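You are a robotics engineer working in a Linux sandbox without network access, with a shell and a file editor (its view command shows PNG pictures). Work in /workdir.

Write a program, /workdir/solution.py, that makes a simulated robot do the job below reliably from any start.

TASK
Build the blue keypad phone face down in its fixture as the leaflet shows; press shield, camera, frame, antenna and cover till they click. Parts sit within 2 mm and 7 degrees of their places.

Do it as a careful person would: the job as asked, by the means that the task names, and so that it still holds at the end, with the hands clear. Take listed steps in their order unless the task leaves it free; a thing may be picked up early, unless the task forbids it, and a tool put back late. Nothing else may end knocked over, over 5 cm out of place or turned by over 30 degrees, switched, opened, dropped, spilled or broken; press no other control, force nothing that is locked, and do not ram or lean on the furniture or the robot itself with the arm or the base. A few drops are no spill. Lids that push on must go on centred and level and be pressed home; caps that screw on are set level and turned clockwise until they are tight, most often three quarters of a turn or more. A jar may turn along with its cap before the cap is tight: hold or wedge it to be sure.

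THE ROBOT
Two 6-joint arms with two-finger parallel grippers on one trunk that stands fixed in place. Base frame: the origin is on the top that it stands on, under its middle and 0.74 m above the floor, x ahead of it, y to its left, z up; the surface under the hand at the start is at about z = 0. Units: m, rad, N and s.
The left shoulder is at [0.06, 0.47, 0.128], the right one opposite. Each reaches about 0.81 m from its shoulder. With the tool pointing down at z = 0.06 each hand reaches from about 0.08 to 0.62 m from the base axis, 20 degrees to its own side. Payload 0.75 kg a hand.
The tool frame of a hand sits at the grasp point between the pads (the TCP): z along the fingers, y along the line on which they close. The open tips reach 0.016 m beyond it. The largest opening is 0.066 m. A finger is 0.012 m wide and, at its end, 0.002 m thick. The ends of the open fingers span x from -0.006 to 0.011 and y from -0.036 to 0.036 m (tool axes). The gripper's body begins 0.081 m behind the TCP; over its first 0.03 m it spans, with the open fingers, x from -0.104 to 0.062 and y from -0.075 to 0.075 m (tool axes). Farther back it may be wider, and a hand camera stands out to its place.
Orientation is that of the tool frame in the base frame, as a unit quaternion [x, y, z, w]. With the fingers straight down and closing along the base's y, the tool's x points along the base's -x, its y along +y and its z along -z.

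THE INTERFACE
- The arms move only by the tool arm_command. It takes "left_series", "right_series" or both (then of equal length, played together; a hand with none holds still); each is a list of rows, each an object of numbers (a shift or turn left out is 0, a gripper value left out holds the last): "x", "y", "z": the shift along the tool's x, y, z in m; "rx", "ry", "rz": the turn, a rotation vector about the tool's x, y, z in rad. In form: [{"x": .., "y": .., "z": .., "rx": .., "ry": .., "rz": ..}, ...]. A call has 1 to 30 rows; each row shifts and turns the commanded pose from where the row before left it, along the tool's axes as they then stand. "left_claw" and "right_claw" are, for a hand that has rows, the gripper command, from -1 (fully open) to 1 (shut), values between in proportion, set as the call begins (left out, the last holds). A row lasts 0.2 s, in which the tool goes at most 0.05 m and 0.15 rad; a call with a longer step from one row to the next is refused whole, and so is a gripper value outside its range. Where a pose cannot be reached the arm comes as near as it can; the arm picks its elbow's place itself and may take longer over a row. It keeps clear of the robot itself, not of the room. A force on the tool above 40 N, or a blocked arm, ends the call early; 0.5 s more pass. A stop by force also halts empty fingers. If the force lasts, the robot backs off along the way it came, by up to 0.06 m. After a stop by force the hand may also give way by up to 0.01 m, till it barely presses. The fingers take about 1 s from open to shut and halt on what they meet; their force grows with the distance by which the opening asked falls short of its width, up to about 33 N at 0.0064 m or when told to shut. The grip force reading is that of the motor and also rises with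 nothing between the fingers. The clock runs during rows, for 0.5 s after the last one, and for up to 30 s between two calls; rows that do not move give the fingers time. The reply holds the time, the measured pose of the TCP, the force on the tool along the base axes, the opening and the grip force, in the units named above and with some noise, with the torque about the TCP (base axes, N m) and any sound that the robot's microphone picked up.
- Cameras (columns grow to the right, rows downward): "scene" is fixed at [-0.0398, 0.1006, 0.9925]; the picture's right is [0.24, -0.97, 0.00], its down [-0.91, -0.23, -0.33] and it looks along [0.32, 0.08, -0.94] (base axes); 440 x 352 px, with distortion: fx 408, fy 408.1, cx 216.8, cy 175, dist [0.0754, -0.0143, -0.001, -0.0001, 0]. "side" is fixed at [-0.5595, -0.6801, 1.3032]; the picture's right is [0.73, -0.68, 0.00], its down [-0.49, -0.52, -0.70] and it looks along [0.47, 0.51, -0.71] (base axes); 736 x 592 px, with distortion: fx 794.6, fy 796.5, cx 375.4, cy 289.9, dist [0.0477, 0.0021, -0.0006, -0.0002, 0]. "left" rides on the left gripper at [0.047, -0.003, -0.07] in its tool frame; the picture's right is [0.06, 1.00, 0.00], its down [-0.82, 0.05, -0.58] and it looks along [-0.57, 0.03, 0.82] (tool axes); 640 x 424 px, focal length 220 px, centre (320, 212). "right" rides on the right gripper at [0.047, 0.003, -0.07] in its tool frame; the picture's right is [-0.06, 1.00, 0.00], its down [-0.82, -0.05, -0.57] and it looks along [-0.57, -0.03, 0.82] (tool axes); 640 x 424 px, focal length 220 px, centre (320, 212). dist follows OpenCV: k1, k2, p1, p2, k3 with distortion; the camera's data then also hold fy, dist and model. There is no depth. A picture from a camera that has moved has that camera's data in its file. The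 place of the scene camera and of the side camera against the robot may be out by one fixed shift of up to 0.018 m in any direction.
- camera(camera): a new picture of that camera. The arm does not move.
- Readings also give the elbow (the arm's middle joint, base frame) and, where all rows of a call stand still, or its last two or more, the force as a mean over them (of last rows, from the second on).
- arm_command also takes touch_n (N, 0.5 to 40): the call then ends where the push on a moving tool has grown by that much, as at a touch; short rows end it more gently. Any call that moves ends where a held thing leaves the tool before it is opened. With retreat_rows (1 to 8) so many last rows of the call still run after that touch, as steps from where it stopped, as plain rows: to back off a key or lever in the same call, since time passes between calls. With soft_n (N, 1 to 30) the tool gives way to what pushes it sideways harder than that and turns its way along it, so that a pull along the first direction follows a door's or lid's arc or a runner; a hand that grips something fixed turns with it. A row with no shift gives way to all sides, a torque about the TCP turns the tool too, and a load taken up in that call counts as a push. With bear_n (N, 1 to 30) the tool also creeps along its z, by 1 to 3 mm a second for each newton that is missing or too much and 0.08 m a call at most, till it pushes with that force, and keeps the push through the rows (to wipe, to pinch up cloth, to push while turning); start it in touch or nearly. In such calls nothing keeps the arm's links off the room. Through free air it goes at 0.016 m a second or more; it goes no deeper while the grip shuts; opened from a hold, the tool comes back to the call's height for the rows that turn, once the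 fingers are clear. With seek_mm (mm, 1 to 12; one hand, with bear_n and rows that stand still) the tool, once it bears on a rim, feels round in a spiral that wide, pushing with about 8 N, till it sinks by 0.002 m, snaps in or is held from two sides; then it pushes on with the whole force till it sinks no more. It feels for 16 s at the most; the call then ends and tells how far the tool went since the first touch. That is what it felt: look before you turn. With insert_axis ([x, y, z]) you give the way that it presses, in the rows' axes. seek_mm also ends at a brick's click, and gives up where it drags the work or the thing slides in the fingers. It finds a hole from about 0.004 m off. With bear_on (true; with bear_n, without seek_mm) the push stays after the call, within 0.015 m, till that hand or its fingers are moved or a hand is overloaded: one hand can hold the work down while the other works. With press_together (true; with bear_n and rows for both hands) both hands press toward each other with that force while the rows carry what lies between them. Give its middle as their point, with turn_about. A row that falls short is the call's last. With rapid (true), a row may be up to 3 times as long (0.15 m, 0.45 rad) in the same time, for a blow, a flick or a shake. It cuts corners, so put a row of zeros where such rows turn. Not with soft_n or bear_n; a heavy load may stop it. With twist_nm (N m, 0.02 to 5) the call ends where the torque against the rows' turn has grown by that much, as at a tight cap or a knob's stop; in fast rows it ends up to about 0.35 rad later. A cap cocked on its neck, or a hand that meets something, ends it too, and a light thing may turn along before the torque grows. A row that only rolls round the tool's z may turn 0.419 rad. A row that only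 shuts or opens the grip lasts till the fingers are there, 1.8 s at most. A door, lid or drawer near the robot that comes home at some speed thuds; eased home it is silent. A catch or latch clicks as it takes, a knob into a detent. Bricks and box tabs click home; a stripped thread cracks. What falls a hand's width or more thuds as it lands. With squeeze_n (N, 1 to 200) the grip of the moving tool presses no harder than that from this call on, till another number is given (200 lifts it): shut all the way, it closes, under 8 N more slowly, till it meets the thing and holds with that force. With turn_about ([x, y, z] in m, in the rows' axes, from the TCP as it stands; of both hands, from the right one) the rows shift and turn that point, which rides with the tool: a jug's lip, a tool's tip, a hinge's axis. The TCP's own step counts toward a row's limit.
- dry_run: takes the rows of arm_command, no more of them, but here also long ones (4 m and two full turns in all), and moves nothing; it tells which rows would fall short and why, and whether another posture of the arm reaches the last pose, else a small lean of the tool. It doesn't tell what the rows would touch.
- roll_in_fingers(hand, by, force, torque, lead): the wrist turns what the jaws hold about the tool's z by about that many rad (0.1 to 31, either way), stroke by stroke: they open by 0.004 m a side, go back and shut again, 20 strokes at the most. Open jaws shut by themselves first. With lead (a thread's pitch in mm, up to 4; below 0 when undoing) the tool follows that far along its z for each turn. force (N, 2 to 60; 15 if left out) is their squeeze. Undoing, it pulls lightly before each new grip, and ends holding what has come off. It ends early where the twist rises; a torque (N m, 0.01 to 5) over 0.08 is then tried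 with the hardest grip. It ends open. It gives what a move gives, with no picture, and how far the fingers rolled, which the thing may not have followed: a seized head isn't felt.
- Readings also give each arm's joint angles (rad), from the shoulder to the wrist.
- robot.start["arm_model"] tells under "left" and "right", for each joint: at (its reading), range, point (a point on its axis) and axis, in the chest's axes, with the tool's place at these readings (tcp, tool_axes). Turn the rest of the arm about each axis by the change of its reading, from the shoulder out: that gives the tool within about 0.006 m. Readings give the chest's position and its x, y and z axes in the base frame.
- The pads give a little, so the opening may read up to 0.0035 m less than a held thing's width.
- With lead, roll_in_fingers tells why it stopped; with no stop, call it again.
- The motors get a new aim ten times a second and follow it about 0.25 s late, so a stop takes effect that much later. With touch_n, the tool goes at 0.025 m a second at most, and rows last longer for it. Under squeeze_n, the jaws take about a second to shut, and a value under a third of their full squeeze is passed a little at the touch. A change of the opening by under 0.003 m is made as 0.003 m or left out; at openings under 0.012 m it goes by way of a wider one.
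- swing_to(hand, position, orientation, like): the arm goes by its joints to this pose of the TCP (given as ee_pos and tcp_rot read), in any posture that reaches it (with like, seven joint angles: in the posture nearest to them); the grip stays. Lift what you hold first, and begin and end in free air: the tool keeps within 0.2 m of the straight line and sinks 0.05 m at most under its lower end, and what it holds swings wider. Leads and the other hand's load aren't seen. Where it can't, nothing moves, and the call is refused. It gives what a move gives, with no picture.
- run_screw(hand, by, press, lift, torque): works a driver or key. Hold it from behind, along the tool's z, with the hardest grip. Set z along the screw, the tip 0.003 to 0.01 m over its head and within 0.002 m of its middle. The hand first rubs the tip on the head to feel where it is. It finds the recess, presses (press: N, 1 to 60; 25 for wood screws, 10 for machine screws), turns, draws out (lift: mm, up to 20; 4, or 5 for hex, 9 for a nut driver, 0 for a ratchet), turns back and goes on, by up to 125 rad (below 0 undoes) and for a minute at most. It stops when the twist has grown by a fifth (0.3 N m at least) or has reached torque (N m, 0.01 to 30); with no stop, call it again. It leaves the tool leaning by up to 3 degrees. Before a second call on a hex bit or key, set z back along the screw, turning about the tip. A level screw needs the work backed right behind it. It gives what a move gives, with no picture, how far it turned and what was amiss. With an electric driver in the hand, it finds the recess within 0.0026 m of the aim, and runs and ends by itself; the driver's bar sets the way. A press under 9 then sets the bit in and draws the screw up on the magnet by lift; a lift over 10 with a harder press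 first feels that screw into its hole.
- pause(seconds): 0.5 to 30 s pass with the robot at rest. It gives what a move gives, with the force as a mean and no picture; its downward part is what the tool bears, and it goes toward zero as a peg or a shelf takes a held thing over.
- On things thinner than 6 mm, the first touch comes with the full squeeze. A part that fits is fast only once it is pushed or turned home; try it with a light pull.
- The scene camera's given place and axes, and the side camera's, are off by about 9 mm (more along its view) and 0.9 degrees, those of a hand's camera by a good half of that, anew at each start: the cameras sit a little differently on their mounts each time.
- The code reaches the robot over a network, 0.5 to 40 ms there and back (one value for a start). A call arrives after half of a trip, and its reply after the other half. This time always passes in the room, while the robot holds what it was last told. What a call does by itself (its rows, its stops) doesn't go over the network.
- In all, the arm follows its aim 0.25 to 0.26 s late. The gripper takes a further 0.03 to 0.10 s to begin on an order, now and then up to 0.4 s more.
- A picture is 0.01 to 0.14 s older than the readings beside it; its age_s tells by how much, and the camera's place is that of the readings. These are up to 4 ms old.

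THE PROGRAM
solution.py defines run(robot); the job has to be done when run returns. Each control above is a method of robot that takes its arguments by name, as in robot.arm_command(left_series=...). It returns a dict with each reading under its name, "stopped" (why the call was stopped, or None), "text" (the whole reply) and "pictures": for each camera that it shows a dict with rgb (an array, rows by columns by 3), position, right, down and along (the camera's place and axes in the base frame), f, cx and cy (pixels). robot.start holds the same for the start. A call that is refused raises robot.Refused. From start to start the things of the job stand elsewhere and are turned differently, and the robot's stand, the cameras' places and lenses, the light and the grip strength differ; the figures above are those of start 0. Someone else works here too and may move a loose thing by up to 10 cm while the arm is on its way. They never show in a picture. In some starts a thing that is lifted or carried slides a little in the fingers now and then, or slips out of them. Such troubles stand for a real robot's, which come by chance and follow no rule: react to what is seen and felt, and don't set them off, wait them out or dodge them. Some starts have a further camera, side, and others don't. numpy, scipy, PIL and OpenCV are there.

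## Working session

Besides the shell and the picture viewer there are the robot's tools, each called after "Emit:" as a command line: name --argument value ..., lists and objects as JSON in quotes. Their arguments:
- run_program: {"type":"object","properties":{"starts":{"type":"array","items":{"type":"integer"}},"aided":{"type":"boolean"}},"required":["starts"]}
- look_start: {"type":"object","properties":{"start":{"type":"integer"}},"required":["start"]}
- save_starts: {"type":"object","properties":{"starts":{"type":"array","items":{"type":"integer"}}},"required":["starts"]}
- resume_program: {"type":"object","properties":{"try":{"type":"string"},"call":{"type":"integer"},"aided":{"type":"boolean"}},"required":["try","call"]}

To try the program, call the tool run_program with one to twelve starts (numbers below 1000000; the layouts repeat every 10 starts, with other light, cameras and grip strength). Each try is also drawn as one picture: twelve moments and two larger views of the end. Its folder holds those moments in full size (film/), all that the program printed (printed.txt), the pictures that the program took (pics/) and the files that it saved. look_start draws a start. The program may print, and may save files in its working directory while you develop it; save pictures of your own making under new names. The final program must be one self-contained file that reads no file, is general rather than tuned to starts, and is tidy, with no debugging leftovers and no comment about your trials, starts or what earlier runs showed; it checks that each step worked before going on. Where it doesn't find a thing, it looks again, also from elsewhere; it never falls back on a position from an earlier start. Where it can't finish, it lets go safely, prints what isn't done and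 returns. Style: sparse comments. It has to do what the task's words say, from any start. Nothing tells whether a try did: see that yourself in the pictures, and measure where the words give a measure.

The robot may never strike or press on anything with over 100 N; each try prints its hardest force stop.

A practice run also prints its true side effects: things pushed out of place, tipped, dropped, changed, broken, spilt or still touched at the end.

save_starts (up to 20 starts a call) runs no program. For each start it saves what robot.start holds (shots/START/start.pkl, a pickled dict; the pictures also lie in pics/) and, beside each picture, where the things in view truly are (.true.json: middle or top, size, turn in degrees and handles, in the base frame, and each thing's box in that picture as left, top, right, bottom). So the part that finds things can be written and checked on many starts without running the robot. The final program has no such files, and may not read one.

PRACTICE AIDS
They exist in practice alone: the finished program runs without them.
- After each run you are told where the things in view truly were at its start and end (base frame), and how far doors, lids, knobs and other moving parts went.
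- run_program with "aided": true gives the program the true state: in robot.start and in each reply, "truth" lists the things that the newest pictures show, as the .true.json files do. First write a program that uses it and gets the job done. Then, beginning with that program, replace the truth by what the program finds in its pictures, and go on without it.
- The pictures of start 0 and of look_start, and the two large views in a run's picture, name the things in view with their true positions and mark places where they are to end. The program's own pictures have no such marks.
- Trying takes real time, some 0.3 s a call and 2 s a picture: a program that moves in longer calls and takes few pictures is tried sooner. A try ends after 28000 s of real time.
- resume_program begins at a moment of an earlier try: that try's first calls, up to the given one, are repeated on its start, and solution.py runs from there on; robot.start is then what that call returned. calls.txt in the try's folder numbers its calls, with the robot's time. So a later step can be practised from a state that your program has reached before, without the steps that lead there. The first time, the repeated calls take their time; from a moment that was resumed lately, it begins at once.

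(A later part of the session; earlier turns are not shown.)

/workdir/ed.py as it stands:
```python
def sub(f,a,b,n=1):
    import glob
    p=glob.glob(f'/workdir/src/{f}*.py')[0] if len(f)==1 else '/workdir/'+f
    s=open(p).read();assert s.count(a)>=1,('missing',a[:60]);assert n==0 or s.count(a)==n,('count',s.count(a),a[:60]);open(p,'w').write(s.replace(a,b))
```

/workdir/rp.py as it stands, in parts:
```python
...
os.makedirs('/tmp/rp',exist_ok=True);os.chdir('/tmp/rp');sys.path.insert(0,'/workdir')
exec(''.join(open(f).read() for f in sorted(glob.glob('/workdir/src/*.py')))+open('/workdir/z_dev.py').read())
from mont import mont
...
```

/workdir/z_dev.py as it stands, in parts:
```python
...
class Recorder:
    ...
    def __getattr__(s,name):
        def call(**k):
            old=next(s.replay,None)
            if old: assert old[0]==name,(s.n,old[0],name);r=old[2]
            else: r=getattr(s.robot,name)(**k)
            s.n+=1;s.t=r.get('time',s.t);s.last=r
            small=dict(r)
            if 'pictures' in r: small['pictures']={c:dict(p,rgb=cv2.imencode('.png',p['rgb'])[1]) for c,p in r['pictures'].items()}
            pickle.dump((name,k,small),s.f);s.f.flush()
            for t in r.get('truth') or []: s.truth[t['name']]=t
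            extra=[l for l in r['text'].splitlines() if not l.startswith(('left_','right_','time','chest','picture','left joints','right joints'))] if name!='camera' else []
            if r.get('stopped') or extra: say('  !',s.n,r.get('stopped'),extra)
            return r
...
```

```bash
cd /workdir && awk '/^PICK.*main board/,/^PICK.*shield/' runs/014_start2/dev.txt | cut -c1-200; echo; awk '/^PLACE.*main board/,/^PICK.*shield/' runs/014_start0/dev.txt | cut -c1-200; echo;  awk '/^PLACE.*main board/,/^PICK.*shield/' runs/014_start7/dev.txt | cut -c1-200
```

```text
PICK 242 t=336 ['left', 'main board']
  ! 243 None ['stops so far: 1, the hardest at 40 N']
  grip 243 54.0 ->54.2 0.0
  ! 244 None ['stops so far: 1, the hardest at 40 N']
  go 244 t=341 True [305.73 439.73  39.44] [ 1.71 -2.06 -1.77 -0.51 -0.87  0.06]
  look 245 l fixt 0.51/172 stands 0.48/112 front  0.65/133 key sh 0.92/82 main b 0.78/497 inner  0.69/825 back c 0.92/114
      tips->part [-10.59   2.29 -24.63   0.55   0.89  -0.06] seat->part [-271.97    5.86   -0.05    0.11    0.24   -3.29] open 54.2 F [ 0.4 -0.3  2.8] true [ 8.95 -6.36  0.02] -93.0 0
  ! 246 None ['stops so far: 1, the hardest at 40 N']
  ! 247 None ['stops so far: 1, the hardest at 40 N']
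  ! 248 None ['stops so far: 1, the hardest at 40 N']
  settle 248 True 3 [0.66 0.09 1.09 0.05 0.02 0.2 ] sag [ -0.49 -11.16 -10.21 -19.07  10.99   6.1 ]
  look 249 l fixt 0.52/190 stands 0.88/12 front  0.71/108 displa 0.86/39 key sh 0.92/68 main b 0.75/554 inner  0.66/684 back c 0.94/40
      tips->part [ -8.92   0.32 -10.41   0.01   0.02  -0.18] seat->part [-272.06    5.82   -0.01    0.12    0.21   -3.29] open 54.2 F [-0.1  1.   1.9] true [ 8.84 -6.36 -0.07] -93.0 0
  ! 250 None ['stops so far: 1, the hardest at 40 N']
  ! 251 None ['stops so far: 1, the hardest at 40 N']
  settle 251 True 2 [ 0.21  0.14  1.   -0.08 -0.12  0.08] sag [ -2.96 -10.38  -9.26 -18.1   10.34   7.7 ]
  ! 252 None ['stops so far: 1, the hardest at 40 N']
  grip 252 0 ->43.3 11.8
  ! 253 None ['stops so far: 1, the hardest at 40 N']
  go 253 t=353 True [305.69 439.31  31.57] [0.07 1.51 3.13 0.67 0.06 0.08]
  look 254 l fixt 0.52/179 stands 0.55/62 front  0.65/124 key sh 0.91/83 main b 0.76/593 inner  0.69/836 back c 0.93/109
      tips->part [-9.43  0.06  1.52 -0.07 -0.02 -0.24] seat->part [-272.38    6.8    23.08    0.61    0.1    -3.25] open 43.3 F [ 0.3  0.  -2.2] true [ 8.83 -5.78 -0.25] -93.0 1
PLACE 254 t=353 ['left', 'main board', 'front shell', 0.4]
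  ! 255 None ['stops so far: 1, the hardest at 40 N']
  go 255 t=356 True [305.8  166.82  29.88] [-2.59  1.34  1.98  0.45  0.44  0.41]
  look 256 l fixt 0.68/224 stands 0.68/100 front  0.42/187 main b 0.69/588 ringer 0.92/31 batter 0.89/57 antenn 0.85/56
      tips->part [-9.47  0.05  1.54 -0.1  -0.01 -0.24] seat->part [-2.85  1.09 19.46  0.48  0.49  0.36] open 43.3 F [0.2 0.1 2.4] true [ 4.28 -6.16 -0.35] -90.0 1
  ! 257 None ['stops so far: 1, the hardest at 40 N']
  ! 258 None ['stops so far: 1, the hardest at 40 N']
  ! 259 None ['stops so far: 1, the hardest at 40 N']
  settle 259 True 3 [ 0.61  0.71 -0.19 -0.05  0.05 -0.07] sag [ 0.3  -6.48 -8.56 -6.59  7.26  0.3 ]
  look 260 l fixt 0.72/285 stands 0.66/115 front  0.48/287 main b 0.58/585 ringer 0.90/34 batter 0.91/61 antenn 0.84/64
      tips->part [-9.48  0.04  1.57 -0.06  0.02 -0.24] seat->part [ 0.24  0.66  8.6   0.05  0.18 -0.09] open 43.3 F [0.2 0.  1.3] true [ 4.69 -6.05 -0.51] -90.0 0
  ! 261 None ['stops so far: 1, the hardest at 40 N']
  ! 262 None ['stops so far: 1, the hardest at 40 N']
  settle 262 True 2 [ 0.17 -0.12 -0.51  0.13 -0.23 -0.09] sag [ 0.16 -8.23 -2.32 -3.66 -0.19 -3.86]
  look 263 l fixt 0.73/306 stands 0.63/117 front  0.53/430 main b 0.55/604 ringer 0.93/35 batter 0.91/62 antenn 0.82/59
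      tips->part [-9.49  0.03  1.58 -0.04  0.05 -0.24] seat->part [-0.2  -0.42  4.02  0.23 -0.2  -0.02] open 43.3 F [0.7 0.1 2.1] true [ 4.77 -6.45 -0.94] -90.0 0
  ! 264 None ['stops so far: 1, the hardest at 40 N']
  go 264 t=367 True [305.83 166.76  11.36] [ 0.61 -0.07  1.17  0.31 -0.38  0.04]
  look 265 l fixt 0.72/301 stands 0.67/114 front  0.50/551 key sh 0.25/8 main b 0.55/570 ringer 0.93/36 batter 0.93/58 antenn 0.82/66
      tips->part [-9.53 -0.03  1.81  0.05  0.6  -0.28] seat->part [ 0.37 -0.28  0.47  0.38  0.25 -0.05] open 43.3 F [0.4 0.8 7.7] true [ 4.63 -5.88 -0.39] -90.0 0
  ! 266 None ['stops so far: 1, the hardest at 40 N']
  grip 266 47.0 ->46.4 0.1
  ! 267 None ['stops so far: 1, the hardest at 40 N']
  go 267 t=370 True [305.85 166.16  34.26] [ 0.43  1.41 -0.26  0.12  0.26 -0.26]
  look 268 l fixt 0.45/308 stands 0.67/119 front  0.08/506 key sh 0.08/38 main b 0.12/492 ringer 0.90/33 batter 0.88/57 antenn 0.80/61
      tips->part [-10.45  -0.78 -19.87  -0.51   0.11  -0.86] seat->part [-0.04  0.47 -0.01 -0.01  0.01 -0.77] open 46.8 F [ 0.5 -0.6 -3.2] true [ 4.86 -7.28 19.08] -90.0 2
INSTALL 268 t=370 ['shield']
PICK 268 t=370 ['right', 'shield']

PLACE 194 t=274 ['left', 'main board', 'front shell', 0.4]
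  go 195 t=276 True [314.27 160.85  29.88] [-3.25  2.28 -2.35  0.24  0.13 -0.06]
  look 196 l fixt 0.67/304 stands 0.79/64 front  0.49/212 main b 0.65/546 ringer 0.91/15 batter 0.88/68 antenn 0.82/70
      tips->part [-8.46  0.09  1.27  0.05 -0.19 -0.57] seat->part [-3.28  2.38 15.1  -0.03  0.13 -0.06] open 43.4 F [1.1 0.2 1.3] true [-4.8   0.47  0.26] -90.0 0
  settle 198 True 2 [ 0.34  0.46  0.05  0.07 -0.09 -0.11] sag [  7.37 -15.97  -2.04   7.73   2.79  -7.87]
  look 199 l fixt 0.66/293 stands 0.75/65 front  0.50/371 main b 0.63/542 ringer 0.91/18 batter 0.75/61 antenn 0.80/72
      tips->part [-8.46  0.07  1.26 -0.15 -0.19 -0.57] seat->part [ 0.21  0.5   8.86 -0.14 -0.05 -0.12] open 43.4 F [ 0.7 -1.2  1.1] true [-3.89  0.95  0.49] -90.0 0
  settle 205 False 6 [ 0.01  0.72 -0.2   0.02 -0.08  0.05] sag [  7.03 -18.26   0.87   8.19   4.6   -6.4 ]
  look 206 l fixt 0.68/327 stands 0.79/70 front  0.50/451 main b 0.54/545 ringer 0.90/15 batter 0.83/66 antenn 0.83/71
      tips->part [-8.46  0.07  1.26 -0.17 -0.21 -0.57] seat->part [-0.12  0.8   4.43 -0.06 -0.06  0.04] open 43.4 F [ 1.3 -1.   0.8] true [-4.16  0.62 -0.08] -90.0 0
  go 207 t=293 True [314.34 160.79  11.38] [-0.17  0.52  1.17 -0.03 -0.11  0.03]
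  look 208 l fixt 0.67/328 stands 0.79/72 front  0.53/542 key sh 0.71/9 main b 0.56/548 ringer 0.90/20 batter 0.84/57 antenn 0.81/73
      tips->part [-8.46  0.06  1.26 -0.13 -0.22 -0.57] seat->part [-0.35  0.4   0.34 -0.05 -0.06  0.04] open 43.4 F [-0.5  0.3  6.2] true [-3.77  0.39  0.01] -90.0 0
  grip 209 47.0 ->46.8 0.1
  go 210 t=296 True [314.45 160.25  33.68] [ 0.33  0.02  1.23 -0.05 -0.07  0.02]
  look 211 l fixt 0.70/330 stands 0.81/71 front  0.60/524 key sh 0.73/20 main b 0.54/479 ringer 0.87/28 batter 0.76/61 antenn 0.84/67
      tips->part [ -9.19  -0.34 -21.    -0.47  -0.1   -0.55] seat->part [-0.16  0.06  0.05 -0.16 -0.1   0.05] open 47.6 F [ 1.   0.3 -3.2] true [-4.42  0.59  0.3 ] -90.0 0
INSTALL 211 t=296 ['shield']
PICK 211 t=296 ['left', 'shield']
PLACE 227 t=318 ['left', 'shield', 'main board', 0.4]
  go 228 t=321 True [314.32 153.95  27.49] [ 2.17 -0.88  5.99  0.65 -0.81  0.04]
  look 229 l fixt 0.71/216 stands 0.79/46 front  0.58/436 main b 0.50/320 shield 0.71/114 batter 0.80/67 antenn 0.82/71
      tips->part [ 0.52  0.04  3.78 -0.11  0.14  0.07] seat->part [ 2.13 -0.93 22.68  0.49 -0.74 -0.01] open 29.4 F [ 1.1 -0.5  2.5] true [-4.57  0.61  0.49] -90.0 1
  settle 231 True 2 [ 0.33 -0.06  1.48  0.07 -0.1   0.13] sag [  4.17 -20.17  -2.67   9.85   4.66  -7.43]
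  look 232 l fixt 0.70/234 stands 0.75/49 front  0.55/446 main b 0.51/355 shield 0.76/110 batter 0.84/65 antenn 0.80/75
      tips->part [ 0.52  0.03  3.78 -0.02  0.16  0.1 ] seat->part [ 0.23  0.03  9.15  0.01 -0.02  0.18] open 29.4 F [ 0.5 -0.1  2.2] true [-4.47  0.71 -0.01] -90.0 1
  settle 237 True 5 [-0.23  0.01  0.68 -0.05  0.07 -0.08] sag [  6.83 -15.85   3.32  10.85  -1.56 -11.93]
  look 238 l fixt 0.69/237 stands 0.77/48 front  0.53/472 main b 0.50/363 shield 0.75/113 batter 0.83/60 antenn 0.81/74
      tips->part [0.52 0.04 3.77 0.02 0.18 0.1 ] seat->part [-0.33 -0.53  3.95  0.04  0.04 -0.01] open 29.4 F [0.3 0.4 8.3] true [-3.98  1.13  0.16] -90.0 1
  go 239 t=335 True [314.45 154.02  10.11] [ 0.3  -0.32  4.96  0.08 -0.08 -0.02]
  look 240 l fixt 0.69/231 stands 0.75/49 front  0.52/467 main b 0.51/356 shield 0.75/112 batter 0.76/69 antenn 0.82/74
      tips->part [0.51 0.04 3.77 0.01 0.2  0.08] seat->part [-0.15 -0.45  3.93  0.14 -0.07 -0.06] open 29.1 F [-3.7  2.2 17.7] true [-4.16  1.36  0.18] -90.0 1
  grip 241 33.0 ->33.6 2.1
  go 242 t=339 True [315.84 153.36  37.08] [-0.35  0.28 -2.18 -0.08  0.09 -0.15]
  look 243 l fixt 0.70/229 stands 0.77/49 front  0.63/430 main b 0.52/355 shield 0.78/93 batter 0.82/65 antenn 0.80/68
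      tips->part [  0.75  -0.99 -19.84  -0.22   1.85   0.49] seat->part [ 0.76  0.28  0.46 -0.04  1.1   0.24] open 33.3 F [-1.2  0.2 -3.1] true [-3.97  1.31  1.62] -90.0 0
PRESS 243 t=339 ['shield']
  grip 244 0 ->0.0 10.0
  go 245 t=342 True [314.98 152.64  32.38] [-0.88  1.02 -1.5   0.07  0.04 -0.38]
  look 246 l fixt 0.64/171 stands 0.84/19 front  0.65/417 main b 0.49/294 shield 0.74/73 batter 0.78/54 antenn 0.78/36
      tips->part [  0.7   -1.09 -14.96  -0.08   0.69   0.55] seat->part [0.63 0.29 0.69 0.17 0.9  0.45] open 0.0 F [-1.7  3.   0.5] true [-3.99  1.18  1.38] -90.0 0
  settle 248 True 2 [ 0.54  0.04  0.42 -0.08  0.02 -0.04] sag [  7.53 -17.33  -2.09  10.7    4.53  -9.61]
  go 249 t=347 True [314.99 152.78  18.62] [ 0.45 -0.06  0.91 -0.16 -0.06 -0.04]
  push 250 6 True F [ 1.17 -1.51 11.23] tips [315.15 151.91  19.24] dq [ 4.35 19.59 17.69  0.93 -5.31  7.52]
  push 251 12 True F [ 0.75 -0.57 14.63] tips [315.17 151.92  19.24] dq [ 3.38 28.52 24.41  3.22 -7.25  6.78]
  ! 252 None ['heard: snap']
  push 252 18 True F [ 1.46 -1.01 20.92] tips [315.09 151.66  18.45] dq [ 3.61 38.35 26.65  1.44 -1.2   6.48]
  push 253 24 True F [-0.76  1.08 25.23] tips [315.09 151.66  18.45] dq [ 3.61 47.41 33.15  1.45 -2.84  6.43]
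  push 254 30 True F [ 1.24 -1.16 33.63] tips [315.13 151.65  18.47] dq [ 2.52 57.46 38.12  3.99 -2.18  4.  ]
  go 255 t=354 True [314.99 152.78  18.62] [-0.16 -0.64 -0.5  -0.16 -0.06 -0.04]
  go 256 t=356 True [314.99 152.78  40.62] [ 0.   -0.65  0.63 -0.08 -0.14 -0.03]
  grip 257 50 ->50.1 0.1
  look 258 l fixt 0.67/290 stands 0.78/73 front  0.62/502 main b 0.48/364 shield 0.77/92 ringer 0.84/31 batter 0.82/64 antenn 0.84/71
      tips->part [ -2.14  -0.09 -27.09  -0.18   2.39  -0.47] seat->part [-0.18 -0.24  0.27 -0.18  2.38 -0.05] open 50.1 F [-0.02  0.5  -2.26] true [-4.34  1.28  0.76] -90.0 0
INSTALL 258 t=357 ['camera']
PICK 258 t=357 ['right', 'camera']
  go 259 t=360 True [330. 340. 150.] [-1.89 -3.02  2.77 -0.02 -0.88 -0.37]
  grip 260 22.0 ->22.1 0.1
  go 261 t=365 True [ 178.38 -121.69   46.83] [-1.24  0.51 -1.42 -0.28  0.19  0.23]
  look 262 r fixt 0.80/17 stands 0.36/160 camera 0.61/49 batter 0.61/7
      tips->part [  2.09  -0.14 -31.83  -0.78  -0.73 179.82] seat->part [ 242.27 -135.29   -2.5    -0.04    0.33   -0.82] open 22.1 F [ 0.3 -0.5  1.1] true [-3.16  0.28 -0.55] -91.0 0
  settle 265 True 3 [ 0.77 -0.02  0.07  0.12  0.02  0.37] sag [-1.71  2.57 -5.73  1.77  2.8  -3.57]
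  look 266 r fixt 0.77/15 stands 0.33/132 camera 0.54/59
      tips->part [ -0.56   0.13 -16.54  -0.28  -0.2  179.63] seat->part [ 242.26 -135.18   -2.5    -0.04    0.33   -0.89] open 22.1 F [0.7 1.4 2. ] true [-3.13  0.26 -0.54] -91.0 0
  settle 269 True 3 [-0.14 -0.06 -0.65  0.11 -0.12 -0.22] sag [-0.33  1.85 -2.02  1.28  2.05  0.92]
  grip 270 0 ->11.2 12.5
  go 271 t=379 True [ 177.46 -121.52   35.91] [-0.78  0.6  -0.94  0.09 -0.09  0.01]
  look 272 r stands 0.39/111 camera 0.47/40
      tips->part [   0.54   -0.04   -2.32    0.17    0.05 -179.99] seat->part [ 242.85 -136.44   16.42   -0.16    0.35   -1.25] open 11.2 F [-0.1  0.3 -3.1] true [-2.88  0.79 -0.46] -91.0 0
PLACE 272 t=379 ['right', 'camera', 1.5]
  go 273 t=382 True [112.94   7.26  33.06] [-3.46 -4.12 -0.96 -0.43  0.65 -0.15]
  look 274 r stands 0.41/260 camera 0.21/36 motor 0.71/74 ringer 0.78/51 antenn 0.54/18
      tips->part [   3.76   -0.29   -1.18   -0.49   -0.19 -179.45] seat->part [ 113.38 -196.88   14.61    0.6    -0.66    2.66] open 11.2 F [ 1.1 -0.3  2. ] true [-3.04 -3.96 -1.52] -88.0 1
  settle 275 True 1 [-0.08  0.03 -1.89  0.11 -0.04 -0.17] sag [ 2.52  2.21 -4.6   6.22 -1.07  0.29]
  look 276 r stands 0.36/241 camera 0.18/32 motor 0.91/14
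      tips->part [   3.83   -0.28   -1.13   -0.43   -0.46 -179.17] seat->part [ 113.8  -200.84   -0.23    0.02    0.38    2.28] open 11.2 F [1.4 0.6 2.1] true [-3.04 -3.53 -1.7 ] -89.0 0
  go 277 t=386 True [112.81   4.    14.09] [-0.01  0.11  1.51 -0.02 -0.07  0.15]
  look 278 r stands 0.36/236 camera 0.13/34 motor 0.92/10
      tips->part [   3.88   -0.26   -1.14   -0.38   -0.57 -179.06] seat->part [ 113.44 -200.76   -1.74    0.11    0.4     2.38] open 11.2 F [ 0.5 -2.5  7. ] true [-3.11 -3.87 -1.19] -89.0 0
  grip 279 15.000000000000002 ->15.4 0.2
  go 280 t=390 True [113.05   5.06  37.64] [-1.39 -0.74 -3.03 -0.16  0.33 -0.  ]
  look 281 r stands 0.37/273 camera 0.27/35 motor 0.71/77 ringer 0.85/44 antenn 0.50/13
      tips->part [   3.42    0.61  -20.84    0.62   -0.6  -178.78] seat->part [ 114.12 -201.12   -2.1     0.34    0.94    2.75] open 15.4 F [ 0.5 -0.4 -2. ] true [-2.75 -3.22 -0.84] -89.0 0
PICK 281 t=390 ['left', 'camera']
  go 282 t=394 True [ 260. -390.  140.] [ 0.42  2.96 -0.37  0.58 -1.51 -0.06]
  grip 283 22.0 ->22.1 0.1
  go 284 t=399 True [112.75   7.22  47.15] [-3.41  3.97 -8.51  0.44  0.94 -0.14]
  look 285 l stands 0.33/203 camera 0.54/40 ringer 0.78/98 antenn 0.65/32
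      tips->part [  6.24  -3.84 -23.38   0.47  -0.9    0.89] seat->part [ 116.09 -201.34   -0.85    1.12    0.24    3.44] open 22.1 F [-0.6  2.8  0.8] true [-2.57 -1.22 -2.08] -89.0 0
  settle 288 True 3 [ 0.39  0.72  0.3   0.07 -0.13 -0.04] sag [ 11.66 -24.52  -5.3   11.42   4.65  -4.  ]
  look 289 l stands 0.28/216 camera 0.55/44 ringer 0.83/105
      tips->part [ -0.28  -0.88 -16.71   1.03   0.28   0.78] seat->part [ 116.14 -201.47   -0.92    1.23    0.34    4.11] open 22.1 F [-1.5  0.1  1.6] true [-2.45 -1.17 -2.  ] -89.0 0
  settle 292 True 3 [-0.38 -0.45 -0.02  0.07  0.19 -0.08] sag [  9.72 -20.5   -9.77  13.2   11.31  -7.74]
  grip 293 0 ->11.2 12.5
  go 294 t=412 True [111.74   6.19  37.56] [-0.97 -0.06 -1.8  -0.16  0.17  0.02]
  look 295 l stands 0.37/169 camera 0.50/50 ringer 0.80/87
      tips->part [ 1.58  0.04 -2.48  0.96 -0.32  0.05] seat->part [ 115.53 -202.34   17.44    0.89    0.43    4.23] open 11.2 F [ 0.2  0.3 -2.6] true [-2.63 -0.83 -2.35] -86.0 0
PLACE 295 t=412 ['left', 'camera', 'main board', 0.4]
  go 296 t=415 True [314.38 122.07  34.35] [ 2.33  1.2   3.1  -0.13 -0.54 -0.03]
  look 297 l fixt 0.66/213 stands 0.80/33 front  0.65/389 main b 0.40/261 shield 0.79/134 camera 0.40/51 batter 0.82/70 antenn 0.78/73
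      tips->part [ 1.69  0.07 -2.64  0.67  0.25  0.04] seat->part [ 2.71  1.59 19.71 -0.5   0.04  0.04] open 11.2 F [-0.1 -0.3  1.7] true [-3.94  0.12 -0.81] -90.0 2
  settle 298 True 1 [ 0.11 -0.07  1.09 -0.16 -0.2   0.07] sag [ 10.63 -19.19  -6.13   9.59  10.04  -4.65]
  look 299 l fixt 0.67/217 stands 0.78/35 front  0.60/408 main b 0.37/260 shield 0.74/140 camera 0.43/50 batter 0.84/76 antenn 0.78/79
      tips->part [ 1.72  0.08 -2.64  0.46  0.33  0.04] seat->part [ 0.07 -0.01  8.82 -0.44 -0.11 -0.  ] open 11.2 F [ 1.  -0.7  1.8] true [-4.32  0.46 -0.91] -90.0 2
  settle 304 True 5 [ 0.08  0.13 -0.03  0.27  0.   -0.11] sag [ 11.06 -19.48  -0.34   4.92   2.64  -4.5 ]
< truncated lines 158-505 >
...fixt 0.68/158 stands 0.47/149 back c 0.76/315
      tips->part [ 0.28  0.   -2.65  0.44 -0.06 -0.16] seat->part [-3.63  0.56 19.82  0.24 -0.06 -0.16] open 55.7 F [ 0.9 -0.4  1.9] true [-4.53  0.74  1.13] -90.0 0
  settle 640 True 3 [ 0.5  -0.43  1.38 -0.04 -0.03  0.01] sag [ 20.57 -16.69  -1.99   1.29   1.67  16.46]
  look 641 l fixt 0.70/166 stands 0.47/152 back c 0.74/320
      tips->part [ 0.24  0.02 -2.61  0.56 -0.17 -0.16] seat->part [ 0.26 -0.24 12.48  0.11 -0.12  0.1 ] open 55.7 F [ 0.  -0.6  2.1] true [-3.74  0.64  0.45] -90.0 0
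  settle 647 True 6 [ 0.1  -0.28 -0.81  0.29 -0.16  0.01] sag [ 22.65 -15.57  -1.47   0.13  -0.01  21.75]
  look 648 l fixt 0.68/175 stands 0.48/149 back c 0.72/319
      tips->part [ 0.25  0.02 -2.62  0.6  -0.16 -0.16] seat->part [ 0.21 -0.16  6.35  0.25 -0.18  0.01] open 55.7 F [0.  0.2 1.7] true [-3.84  1.62  0.58] -90.0 0
  go 649 t=879 True [314.   169.82  22.68] [ 0.6   0.18  0.6   0.26 -0.24  0.01]
  look 650 l fixt 0.62/203 stands 0.49/157 back c 0.68/320
      tips->part [ 0.27  0.03 -2.63  0.66 -0.16 -0.14] seat->part [ 0.47  0.23 -0.52  0.36 -0.22  0.07] open 55.7 F [ 0.6 -0.4  3.7] true [-4.24  0.91  0.45] -90.0 0
  grip 651 59.0 ->58.5 0.1
  go 652 t=882 True [313.56 169.1   44.47] [ 0.87 -0.05  0.02 -0.08 -0.07 -0.08]
  look 653 l fixt 0.64/232 stands 0.45/153 back c 0.65/298
      tips->part [ -1.25   0.19 -23.85   0.53   0.08  -0.09] seat->part [ 0.01 -0.15 -0.15  0.07 -0.13  0.23] open 58.5 F [ 0.1  0.5 -1.7] true [-3.87  0.47  0.1 ] -90.0 0
PRESS 653 t=882 ['back cover']
  grip 654 0 ->0.0 9.6
  go 655 t=887 True [313.84 169.58  44.3 ] [ 0.2   1.35  1.    0.32 -0.29  0.2 ]
  look 656 l fixt 0.64/182 stands 0.26/42 back c 0.59/153
      tips->part [ -0.26  -1.39 -24.43  -0.19  -0.12  -0.17] seat->part [ 0.07 -0.17 -0.22  0.08 -0.25  0.16] open 0.0 F [ 3.4 -3.5  0.2] true [-3.86  0.54  0.18] -90.0 0
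  settle 658 True 2 [ 0.62  0.15 -0.21  0.06 -0.22  0.06] sag [ 23.85 -15.25  -4.02   0.32   4.1   19.  ]
  go 659 t=891 True [313.83 169.53  30.22] [ 0.22 -0.34  0.29  0.06 -0.23  0.06]
  push 660 6 True F [0.32 1.24 9.62] tips [313.41 169.35  30.33] dq [ 0.79 22.15 11.29  8.62  0.29 -4.41]
  push 661 12 True F [ 0.99 -0.01 14.58] tips [313.31 169.35  30.23] dq [ 0.6  30.92 17.43  8.68 -0.97 -4.66]
  ! 662 None ['heard: snap']
  push 662 18 True F [ 1.35 -0.86 19.67] tips [313.3  169.34  29.02] dq [ 1.6  37.78 22.23  6.49  1.21 -2.56]
  push 663 24 True F [ 0.43  0.95 22.48] tips [313.31 169.35  29.12] dq [ 0.6  46.58 29.1   8.79 -1.01 -4.75]
  push 664 30 True F [ 1.01  0.   29.63] tips [313.31 169.35  29.02] dq [ 0.6  55.17 35.52  8.86 -2.38 -4.81]
  go 665 t=899 True [313.83 169.53  30.22] [ 0.08 -0.87 -1.02  0.05 -0.07  0.22]
  go 666 t=900 True [313.83 169.53  52.22] [ 0.63 -0.85  0.77 -0.11 -0.06  0.07]
  go 667 t=902 True [313.75 209.53  43.92] [ 0.57  1.66 -0.06  0.2  -0.03 -0.38]
  look 668 l fixt 0.57/341 stands 0.39/50 front  0.16/22 inner  0.35/16 back c 0.50/164
      tips->part [ 39.66  -1.48 -23.28  -0.03  -0.18   0.38] seat->part [ 0.07 -0.18 -0.34  0.09 -0.19  0.17] open 0.0 F [0.8 0.1 2.5] true [-3.83  0.54 -0.68] -90.0 0
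  settle 669 True 1 [-0.3  -0.19  1.14 -0.04  0.26  0.08] sag [ 24.27 -16.54  -2.24   1.61   5.11  21.94]
  go 670 t=904 True [313.72 209.52  29.83] [-0.3  -0.49  1.23 -0.04  0.26  0.08]
  push 671 6 True F [-0.58  1.6   8.17] tips [312.49 210.23  28.84] dq [ 2.67 17.64 12.48  5.1  -6.02  0.43]
  push 672 12 True F [ 0.58  0.14 14.16] tips [312.49 210.33  28.84] dq [ 2.86 25.92 18.55  5.6  -7.61  0.56]
  push 673 18 True F [ 0.53  0.98 20.08] tips [312.51 210.31  28.85] dq [ 2.82 35.15 23.31  6.17 -6.84  0.43]
  push 674 24 True F [-1.12  1.53 25.74] tips [312.58 210.32  28.83] dq [  4.15  41.95  31.47   4.31 -10.95   1.58]
  push 675 30 True F [-0.44  1.05 31.54] tips [312.61 210.31  28.85] dq [  3.03  51.14  36.3    7.15 -10.26  -0.84]
  go 676 t=912 True [313.72 209.52  29.83] [-1.02 -1.68 -0.92 -0.44  0.18  0.25]
  go 677 t=913 True [313.72 209.52  51.83] [-0.23 -1.23  2.04 -0.02 -0.18  0.34]
  go 678 t=915 True [313.88 133.52  44.31] [-0.76 -2.73 -0.97  0.08  0.28 -0.24]
  look 679 l fixt 0.65/160 stands 0.22/33 back c 0.72/232
      tips->part [-34.99   2.56 -23.67   0.07  -0.81   0.26] seat->part [ 0.08 -0.21 -0.49  0.07 -0.17  0.14] open 0.0 F [1.  0.7 1.9] true [-3.8   0.56 -0.52] -90.0 0
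  settle 685 True 6 [ 0.55 -0.11  0.47  0.08  0.08 -0.15] sag [ 22.86 -13.7   -6.24  -2.5    4.35  18.7 ]
  go 686 t=926 True [313.83 133.5   30.14] [ 0.24 -0.41  0.86  0.08  0.07 -0.15]
  push 687 6 True F [ 1.69 -0.97  8.64] tips [312.68 134.21  29.27] dq [ 3.14 20.25 11.68  3.25 -4.32  7.04]
  push 688 12 True F [ 0.07  0.55 12.79] tips [312.71 134.19  29.29] dq [ 2.06 30.61 16.89  5.75 -3.72  4.77]
  push 689 18 True F [ 0.6  -0.22 21.56] tips [312.72 134.21  29.29] dq [ 1.14 39.84 23.88  7.91 -5.72  1.43]
  push 690 24 True F [ 0.82 -0.63 26.19] tips [312.74 134.18  29.3 ] dq [ 0.99 50.38 28.81  8.26 -4.72  1.08]
  push 691 30 True F [ 0.65  0.65 33.04] tips [312.63 134.18  29.3 ] dq [ 0.83 59.94 35.25  8.21 -6.22 -1.94]
  go 692 t=933 True [313.83 133.5   30.14] [-0.68 -1.21 -0.84  0.15  0.15  0.09]
  go 693 t=934 True [313.83 133.5   52.14] [ 0.18 -0.91  0.44  0.01 -0.01  0.03]
  grip 694 50 ->50.1 0.1
  look 695 l fixt 0.63/212 stands 0.42/116 back c 0.73/300
      tips->part [-36.26   0.49 -34.98  -0.02  -0.38  -0.16] seat->part [ 0.06 -0.24 -0.62  0.07 -0.11  0.15] open 50.1 F [-0.11  0.3  -2.48] true [-3.79  0.55 -0.38] -90.0 0

PLACE 240 t=334 ['left', 'main board', 'front shell', 0.4]
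  go 241 t=337 True [299.28 156.68  28.94] [-0.53  4.9  -0.33  0.31  0.56  0.61]
  look 242 l fixt 0.67/212 stands 0.65/128 front  0.60/197 key sh 0.57/48 main b 0.74/551 ringer 0.94/28 batter 0.94/50 antenn 0.86/49
      tips->part [-9.42  0.03  1.88  0.14  0.16 -0.44] seat->part [-0.46  4.5  17.3   0.36  0.7   0.67] open 43.3 F [ 0.4 -1.   1. ] true [11.16  3.46 -0.61] -89.0 1
  settle 248 False 6 [ 1.01 -0.4   0.52  0.14 -0.22 -0.16] sag [ -8.32 -11.67  -2.25   8.32   4.18 -13.95]
  look 249 l fixt 0.74/278 stands 0.61/136 front  0.46/384 main b 0.61/538 ringer 0.94/32 batter 0.96/51 antenn 0.86/54
      tips->part [-9.45  0.02  2.01 -0.19  0.22 -0.44] seat->part [ 1.01 -0.45  9.05 -0.15 -0.16 -0.15] open 43.3 F [0.4 0.6 2.1] true [11.07  3.97 -0.37] -90.0 0
  settle 255 False 6 [-0.59 -0.22 -0.11  0.18 -0.09  0.09] sag [ -4.83 -11.5   -3.82   5.97   5.08 -13.27]
  look 256 l fixt 0.75/316 stands 0.60/130 front  0.46/461 main b 0.58/562 ringer 0.91/28 batter 0.94/66 antenn 0.84/49
      tips->part [-9.45 -0.    2.05 -0.04  0.25 -0.45] seat->part [-0.32 -0.36  4.42  0.39 -0.1   0.16] open 43.3 F [ 0.8 -0.3  2.6] true [10.96  3.63 -0.73] -90.0 0
  go 257 t=360 True [299.39 156.58  10.3 ] [-0.82 -0.98  2.21 -0.03  0.17 -0.39]
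  look 258 l fixt 0.76/327 stands 0.64/140 front  0.54/503 key sh 0.87/31 main b 0.61/560 ringer 0.89/30 batter 0.93/64 antenn 0.83/52
      tips->part [-9.44 -0.    2.14  0.07  0.39 -0.4 ] seat->part [-0.61 -0.56  1.23  0.14  0.38 -0.37] open 43.3 F [-5.3  5.   8.9] true [11.17  3.37 -0.57] -90.0 1
  grip 259 47.0 ->46.3 0.1
  go 260 t=363 True [298.81 157.36  33.75] [ 0.07  0.8   0.16  0.1  -0.05 -0.43]
  look 261 l fixt 0.45/307 stands 0.63/137 front  0.07/441 key sh 0.27/60 main b 0.20/488 ringer 0.93/29 batter 0.89/61 antenn 0.77/51
      tips->part [ -7.64  -1.88 -18.49   0.09  -6.32   0.17] seat->part [ 1.16 -1.9   1.82  0.19 -6.26 -0.35] open 46.3 F [ 0.1  0.2 -3.3] true [12.45  5.2  20.84] -91.0 1
INSTALL 261 t=363 ['shield']
PICK 261 t=363 ['right', 'shield']
PLACE 298 t=414 ['left', 'shield', 'main board', 0.4]
  go 299 t=417 True [297.24 149.3   33.77] [ 2.95 -2.64  3.13  0.36 -0.62  0.15]
  look 300 l fixt 0.74/177 stands 0.66/89 front  0.12/360 main b 0.11/346 shield 0.64/107 ringer 0.93/26 batter 0.92/55 antenn 0.84/22
      tips->part [ 0.17 -0.03  0.43 -0.44  0.41  0.17] seat->part [ 5.02 -2.53 19.63  0.46 -0.36  0.3 ] open 29.3 F [-0.4 -1.3  2.2] true [10.59  4.71 -0.75] -90.0 7
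  settle 305 True 5 [-0.64  0.31 -0.51  0.05  0.24 -0.1 ] sag [ -1.33 -15.17   2.98   5.96   3.68  -2.38]
  look 306 l fixt 0.76/179 stands 0.59/93 front  0.14/390 main b 0.11/364 shield 0.70/109 ringer 0.85/26 batter 0.92/61 antenn 0.83/27
      tips->part [ 0.11 -0.02  0.49 -0.38  0.53  0.14] seat->part [ 0.31  0.13  6.99  0.06  0.42 -0.13] open 29.3 F [0.  0.1 1.1] true [10.81  4.48  0.35] -90.0 7
  settle 310 True 4 [ 0.38 -0.07 -0.18 -0.01  0.14 -0.08] sag [ -5.15 -14.82   3.28   7.59   2.33  -4.33]
  look 311 l fixt 0.76/187 stands 0.66/87 front  0.12/395 main b 0.11/375 shield 0.72/105 ringer 0.91/28 batter 0.93/55 antenn 0.87/24
      tips->part [ 0.05 -0.02  0.57 -0.42  0.61  0.1 ] seat->part [ 0.96 -0.01  3.36 -0.01  0.17 -0.13] open 29.3 F [0.5 0.  2.2] true [10.92  4.6  -0.09] -90.0 7
  go 312 t=434 True [297.15 148.96  16.08] [-0.12 -0.24  0.04 -0.01  0.22 -0.11]
  look 313 l fixt 0.77/185 stands 0.56/95 front  0.13/407 main b 0.12/384 shield 0.67/102 ringer 0.94/25 batter 0.93/49 antenn 0.86/28
      tips->part [ 0.03 -0.01  0.6  -0.33  0.63  0.08] seat->part [ 0.06 -0.17 -1.04  0.1   0.22 -0.13] open 29.3 F [ 0.3 -0.8  1.6] true [11.03  4.22 -0.61] -90.0 7
  grip 314 33.0 ->33.3 0.0
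  go 315 t=438 True [296.66 149.16  37.03] [-0.06  0.56 -0.72  0.09  0.15  0.06]
  look 316 l fixt 0.76/186 stands 0.64/98 front  0.13/364 main b 0.12/352 shield 0.37/108 ringer 0.93/26 batter 0.86/57 antenn 0.84/31
      tips->part [ -1.87   0.31 -19.    -0.57   0.31   0.16] seat->part [ 0.04  0.49 -0.01 -0.02 -0.   -0.05] open 33.3 F [-0.2 -0.5 -2.7] true [10.3   4.16 -9.57] -91.0 0
PRESS 316 t=438 ['shield']
  grip 317 0 ->0.0 14.8
  go 318 t=442 True [297.68 149.17  34.55] [-1.13  2.84  0.56  0.32 -0.01  0.37]
  look 319 l fixt 0.74/163 stands 0.69/19 front  0.13/385 main b 0.09/302 shield 0.40/62 ringer 0.93/19
      tips->part [  1.59  -2.58 -17.49   0.11  -6.52  -0.45] seat->part [ 0.13  0.7  -0.03 -0.01  0.01 -0.19] open 0.0 F [-1.7  3.8  0. ] true [10.08  4.3  -9.54] -91.0 0
  settle 321 True 2 [-0.21 -0.11 -0.37  0.04  0.23  0.03] sag [ -1.23 -14.9    0.78   9.5    5.2   -8.8 ]
  go 322 t=446 True [297.9  149.03  20.52] [ 0.22 -0.11  0.38 -0.11  0.23  0.04]
  push 323 6 True F [-0.14  0.43  1.57] tips [293.84 150.43  14.68] dq [ 2.81  8.33 10.58  2.05 -4.25  1.19]
  push 324 12 True F [ 1.17 -1.07  6.33] tips [290.73 152.3   11.21] dq [ 1.88 16.14  5.76  5.15  2.11  0.18]
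  push 325 18 True F [ 1.37  0.68 11.68] tips [290.27 152.65  11.16] dq [ 2.76 25.86 11.62 11.14  1.63  1.32]
  push 326 24 True F [ 2.15  0.81 16.41] tips [290.17 152.57  11.15] dq [ 5.95 34.59 19.25 12.41  1.04  3.26]
  push 327 30 True F [ 2.8   1.95 21.19] tips [290.03 152.4   11.17] dq [ 9.13 42.02 28.97 13.28 -2.34  5.49]
  go 328 t=454 True [297.9  149.03  20.52] [-4.29 -5.88 -8.89 -1.31  1.14  0.18]
  go 329 t=456 True [297.9  149.03  42.52] [ 0.54 -1.68  0.46 -0.26 -0.03  0.09]
  grip 330 50 ->50.1 0.1
  look 331 l fixt 0.72/273 stands 0.58/136 front  0.11/434 main b 0.11/380 shield 0.38/98 ringer 0.91/33 batter 0.94/61 antenn 0.83/48
      tips->part [ -0.57   1.6  -25.78   0.8   -6.26  -0.17] seat->part [ 0.17  0.67 -0.03 -0.01  0.02 -0.14] open 50.1 F [ 0.    0.24 -2.54] true [10.1   4.34 -9.56] -90.0 0
INSTALL 331 t=457 ['camera']
PICK 331 t=457 ['right', 'camera']
  go 332 t=460 True [330. 340. 150.] [-0.27 -1.89  1.85 -0.31 -0.83 -0.38]
  grip 333 22.0 ->22.4 0.0
  go 334 t=463 True [ 226.45 -181.92   46.33] [ 1.27  2.39 -1.27  0.23 -0.04 -0.15]
  look 335 r fixt 0.43/94 stands 0.38/172 front  0.30/81 main b 0.15/71 camera 0.68/62 torch 0.92/7 batter 0.70/16
      tips->part [ -1.12  -2.49 -31.54  -0.08   0.12 179.96] seat->part [295.71 -67.68 -41.02  -0.66   6.49  -2.92] open 22.4 F [-0.9 -1.4  1.9] true [13.19  3.84 -0.02] -93.0 0
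  settle 337 True 2 [ 0.74 -0.13 -0.58  0.05 -0.17 -0.19] sag [-5.27  2.44 -4.65 -6.01  1.91 -4.52]
  look 338 r fixt 0.50/99 stands 0.32/147 front  0.18/69 main b 0.16/69 camera 0.61/71
      tips->part [  -0.71    0.58  -15.41   -0.12   -0.03 -179.96] seat->part [295.56 -67.72 -41.02  -0.7    6.51  -2.95] open 22.4 F [0.4 0.  1.9] true [13.24  3.69 -0.04] -93.0 0
  settle 339 True 1 [ 0.31  0.33 -0.23 -0.12 -0.02  0.14] sag [-5.27  2.44 -4.65 -6.01  1.91 -4.52]
  grip 340 0 ->11.3 12.1
  go 341 t=472 True [ 224.72 -181.75   35.03] [-0.02 -0.76  1.26 -0.36 -0.31  0.01]
  look 342 r fixt 0.58/60 stands 0.36/128 front  0.37/48 main b 0.18/54 camera 0.47/60
      tips->part [  0.11  -0.06  -1.98  -0.11   0.24 179.98] seat->part [297.81 -68.61 -20.24  -0.31   6.86  -2.86] open 11.3 F [-0.3 -0.6 -3.3] true [13.35  3.58 -0.1 ] -93.0 1
PLACE 342 t=472 ['right', 'camera', 1.5]
  go 343 t=474 True [166.95 -50.09  31.84] [-0.49 -1.67 -0.93 -0.58  0.03  0.12]
  look 344 r stands 0.45/172 camera 0.42/56 ringer 0.82/77
      tips->part [  0.15  -0.06  -2.06  -0.09   0.25 179.98] seat->part [ 167.23 -126.43  -10.14    0.01    6.3     0.25] open 11.3 F [0.2 0.7 2.6] true [13.05  3.22  0.05] -90.0 1
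  settle 346 True 2 [ 0.99 -0.8  -0.19 -0.09 -0.56 -0.1 ] sag [-3.58 -0.35 -2.78  4.07 -0.44 -6.38]
  look 347 r stands 0.37/158 camera 0.35/46 ringer 0.92/38
      tips->part [  0.18  -0.06  -2.05  -0.06   0.26 179.97] seat->part [ 164.47 -127.5   -22.02   -0.46    6.93   -0.09] open 11.3 F [-0.2  0.2  1.9] true [13.    2.8   0.15] -90.0 1
  go 348 t=480 True [166.94 -50.13  14.13] [ 0.27 -1.03  0.99 -0.18 -0.04 -0.03]
  look 349 r stands 0.36/147 camera 0.39/47 ringer 0.95/18
      tips->part [  0.19  -0.07  -2.04  -0.04   0.23 179.94] seat->part [ 164.71 -126.98  -26.04   -0.26    6.57   -0.04] open 11.3 F [-0.5 -2.3  6.3] true [12.45  3.5   0.11] -90.0 1
  grip 350 15.000000000000002 ->15.2 0.0
  go 351 t=483 True [168.3  -49.53  36.22] [ 0.64 -0.56 -1.27 -0.21 -0.18 -0.  ]
  look 352 r stands 0.42/195 camera 0.41/47 ringer 0.87/101
      tips->part [  -1.15    0.77  -21.72   -0.12    1.67 -179.54] seat->part [ 164.85 -127.39  -25.82   -1.25    6.59    0.63] open 15.3 F [ 0.4  0.1 -2.6] true [12.9   3.58 -0.12] -90.0 0
PICK 352 t=483 ['left', 'camera']
  go 353 t=487 True [ 260. -390.  140.] [-1.12  1.86 -1.18  0.72 -1.34 -0.43]
  grip 354 22.0 ->23.5 0.0
  go 355 t=492 True [168.1  -49.58  46.43] [-4.36 -1.02 -7.99 -0.02  1.79 -0.42]
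  look 356 l stands 0.29/202 camera 0.55/33 ringer 0.79/85 antenn 0.42/11
      tips->part [  4.82   1.01 -25.43  -1.17  -2.06   1.49] seat->part [ 164.74 -127.68  -25.96   -1.47    6.16    1.76] open 23.5 F [-0.7  5.5  0.5] true [13.18  3.49  0.05] -90.0 0
  settle 362 True 6 [-0.76 -0.1  -0.16 -0.17  0.44  0.02] sag [ -2.56 -25.27   2.28  13.08   2.36  -2.88]
  look 363 l stands 0.29/189 camera 0.41/43 ringer 0.80/71
      tips->part [  0.73   0.22 -16.11  -1.05  -0.21   0.46] seat->part [ 164.62 -127.9   -25.97   -1.54    6.61    2.23] open 23.5 F [-1.9  4.9 -0.4] true [13.39  3.37  0.07] -90.0 0
```

View /workdir/runs/014_start0/film.png

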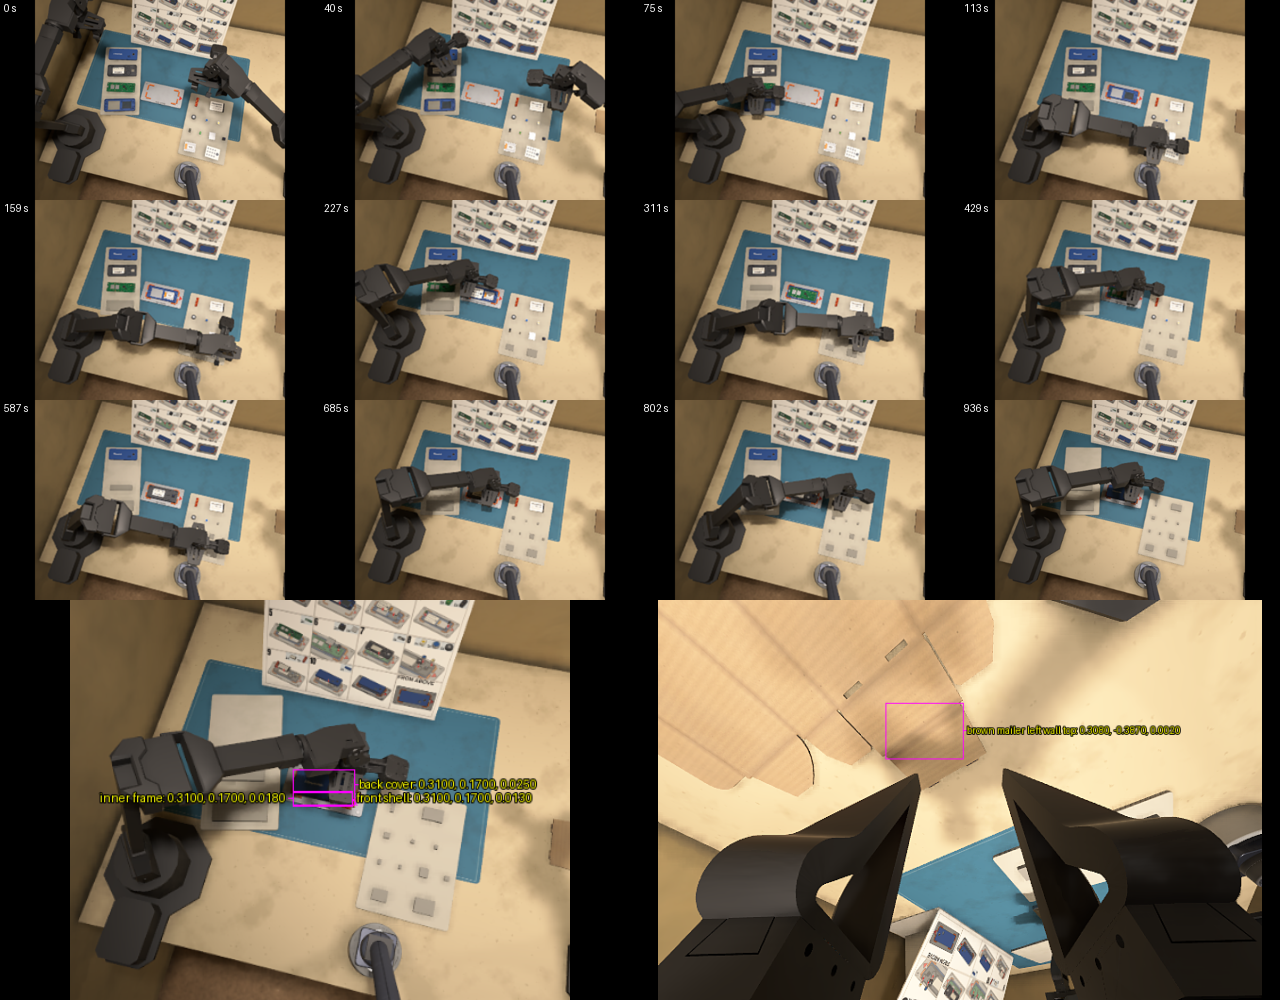

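```bash
cd /workdir && python - <<'E'
from ed import sub
sub('z_dev.py',"'left joints','right joints'))]","'left joints','right joints','stops so far'))]")
E
cat > lg.sh <<'E'
#!/bin/sh
# lg.sh run from-call to-call
awk -v a=$2 -v b=$3 '{ if ($2 ~ /^[0-9]+$/) n=$2; if (n>=a && n<=b) print }' /workdir/runs/$1/dev.txt | grep -v 'stops so far: [0-9]*, the hardest at [0-9]* N.\]$' | sed 's/  */ /g; s/\[ /[/g' | cut -c1-${4:-170}
E
chmod +x lg.sh; grep -n '^  ! ' runs/014_start2/dev.txt | head -2 | cut -c1-250; ./lg.sh 014_start0 211 227; grep -E '^(PICK|PLACE)' runs/014_start2/dev.txt | head -20 | tr '\n' ';' | sed "s/'//g"
```

```text
56:  ! 40 None ['every row is in reach']
231:  ! 208 stopped in row 4 (left hand): the force on the tool passed its limit at 40 N (the readings are from after the stop); the commanded pose is now the measured one ['stops so far: 1, the hardest at 40 N', 'stopped in row 4 (left hand): the fo
 look 211 l fixt 0.70/330 stands 0.81/71 front 0.60/524 key sh 0.73/20 main b 0.54/479 ringer 0.87/28 batter 0.76/61 antenn 0.84/67
 tips->part [-9.19 -0.34 -21. -0.47 -0.1 -0.55] seat->part [-0.16 0.06 0.05 -0.16 -0.1 0.05] open 47.6 F [1. 0.3 -3.2] true [-4.42 0.59 0.3 ] -90.0 0
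INSTALL 211 t=296 ['shield']
PICK 211 t=296 ['left', 'shield']
 grip 212 40.0 ->39.5 0.1
 go 213 t=300 True [179.21 -73.22 39.51] [-0.98 -0.76 -4.02 0.07 0.75 -0.7 ]
 look 214 l stands 0.45/200 shield 0.67/95 camera 0.68/44 motor 0.80/70 batter 0.76/158
 tips->part [1.17 0.73 -21.91 -0.3 -0.58 0.74] seat->part [227.2 -134.06 -2.63 0.09 0.35 3.17] open 39.5 F [0.3 0.3 1.3] true [-3.48 0.3 -0.49] -87.0 0
 settle 217 True 3 [-0.24 -0.19 1.53 -0.15 -0.13 -0.14] sag [7.2 -30.11 -2.11 12.5 2.45 -3.21]
 look 218 l stands 0.40/225 shield 0.65/111 camera 0.72/52 motor 0.81/86 batter 0.81/102
 tips->part [0.05 0.02 -10.56 -0. 0.3 0.21] seat->part [227.26 -134.05 -2.64 0.09 0.35 3.19] open 39.5 F [1.7 -2.2 0.9] true [-3.48 0.36 -0.48] -87.0 0
 settle 224 False 6 [-0.35 0.02 -2.9 0.04 0.12 -0.02] sag [6.36 -32.37 -2.07 9.55 0.53 -3.1 ]
 grip 225 0 ->29.4 11.9
 go 226 t=318 True [179.59 -72.81 29.68] [-0.21 2.07 0.35 0.57 -0.09 0.01]
 look 227 l stands 0.42/230 shield 0.74/113 camera 0.71/44 motor 0.79/67 batter 0.82/140
 tips->part [0.55 0.04 3.76 -0.14 0.09 0.06] seat->part [227.31 -131.66 17.58 0.61 0.32 3.18] open 29.4 F [-0.3 -0.8 -2.7] true [-3.95 0.34 -0.7 ] -87.0 0
PLACE 227 t=318 ['left', 'shield', 'main board', 0.4]
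PICK 40 t=66 [left, front shell];PLACE 49 t=75 [left, front shell, 0.4];PICK 68 t=102 [left, display];PLACE 83 t=123 [left, display, front shell, 0.4];PICK 98 t=142 [right, key sheet];PLACE 112 t=161 [right, key sheet, 1.5];PICK 121 t=171 [left, key sheet];PLACE 137 t=195 [left, key sheet, front shell, 0.4];PICK 152 t=215 [right, microphone];PLACE 168 t=239 [right, microphone, 1.5];PICK 177 t=248 [left, microphone];PLACE 194 t=274 [left, microphone, front shell, 0.4];PICK 212 t=299 [left, earpiece];PLACE 223 t=313 [left, earpiece, front shell, 0.4];PICK 242 t=336 [left, main board];PLACE 254 t=353 [left, main board, front shell, 0.4];PICK 268 t=370 [right, shield];PLACE 285 t=394 [right, shield, 1.5];PICK 294 t=403 [left, shield];PLACE 312 t=431 [left, shield, main board, 0.4];
```

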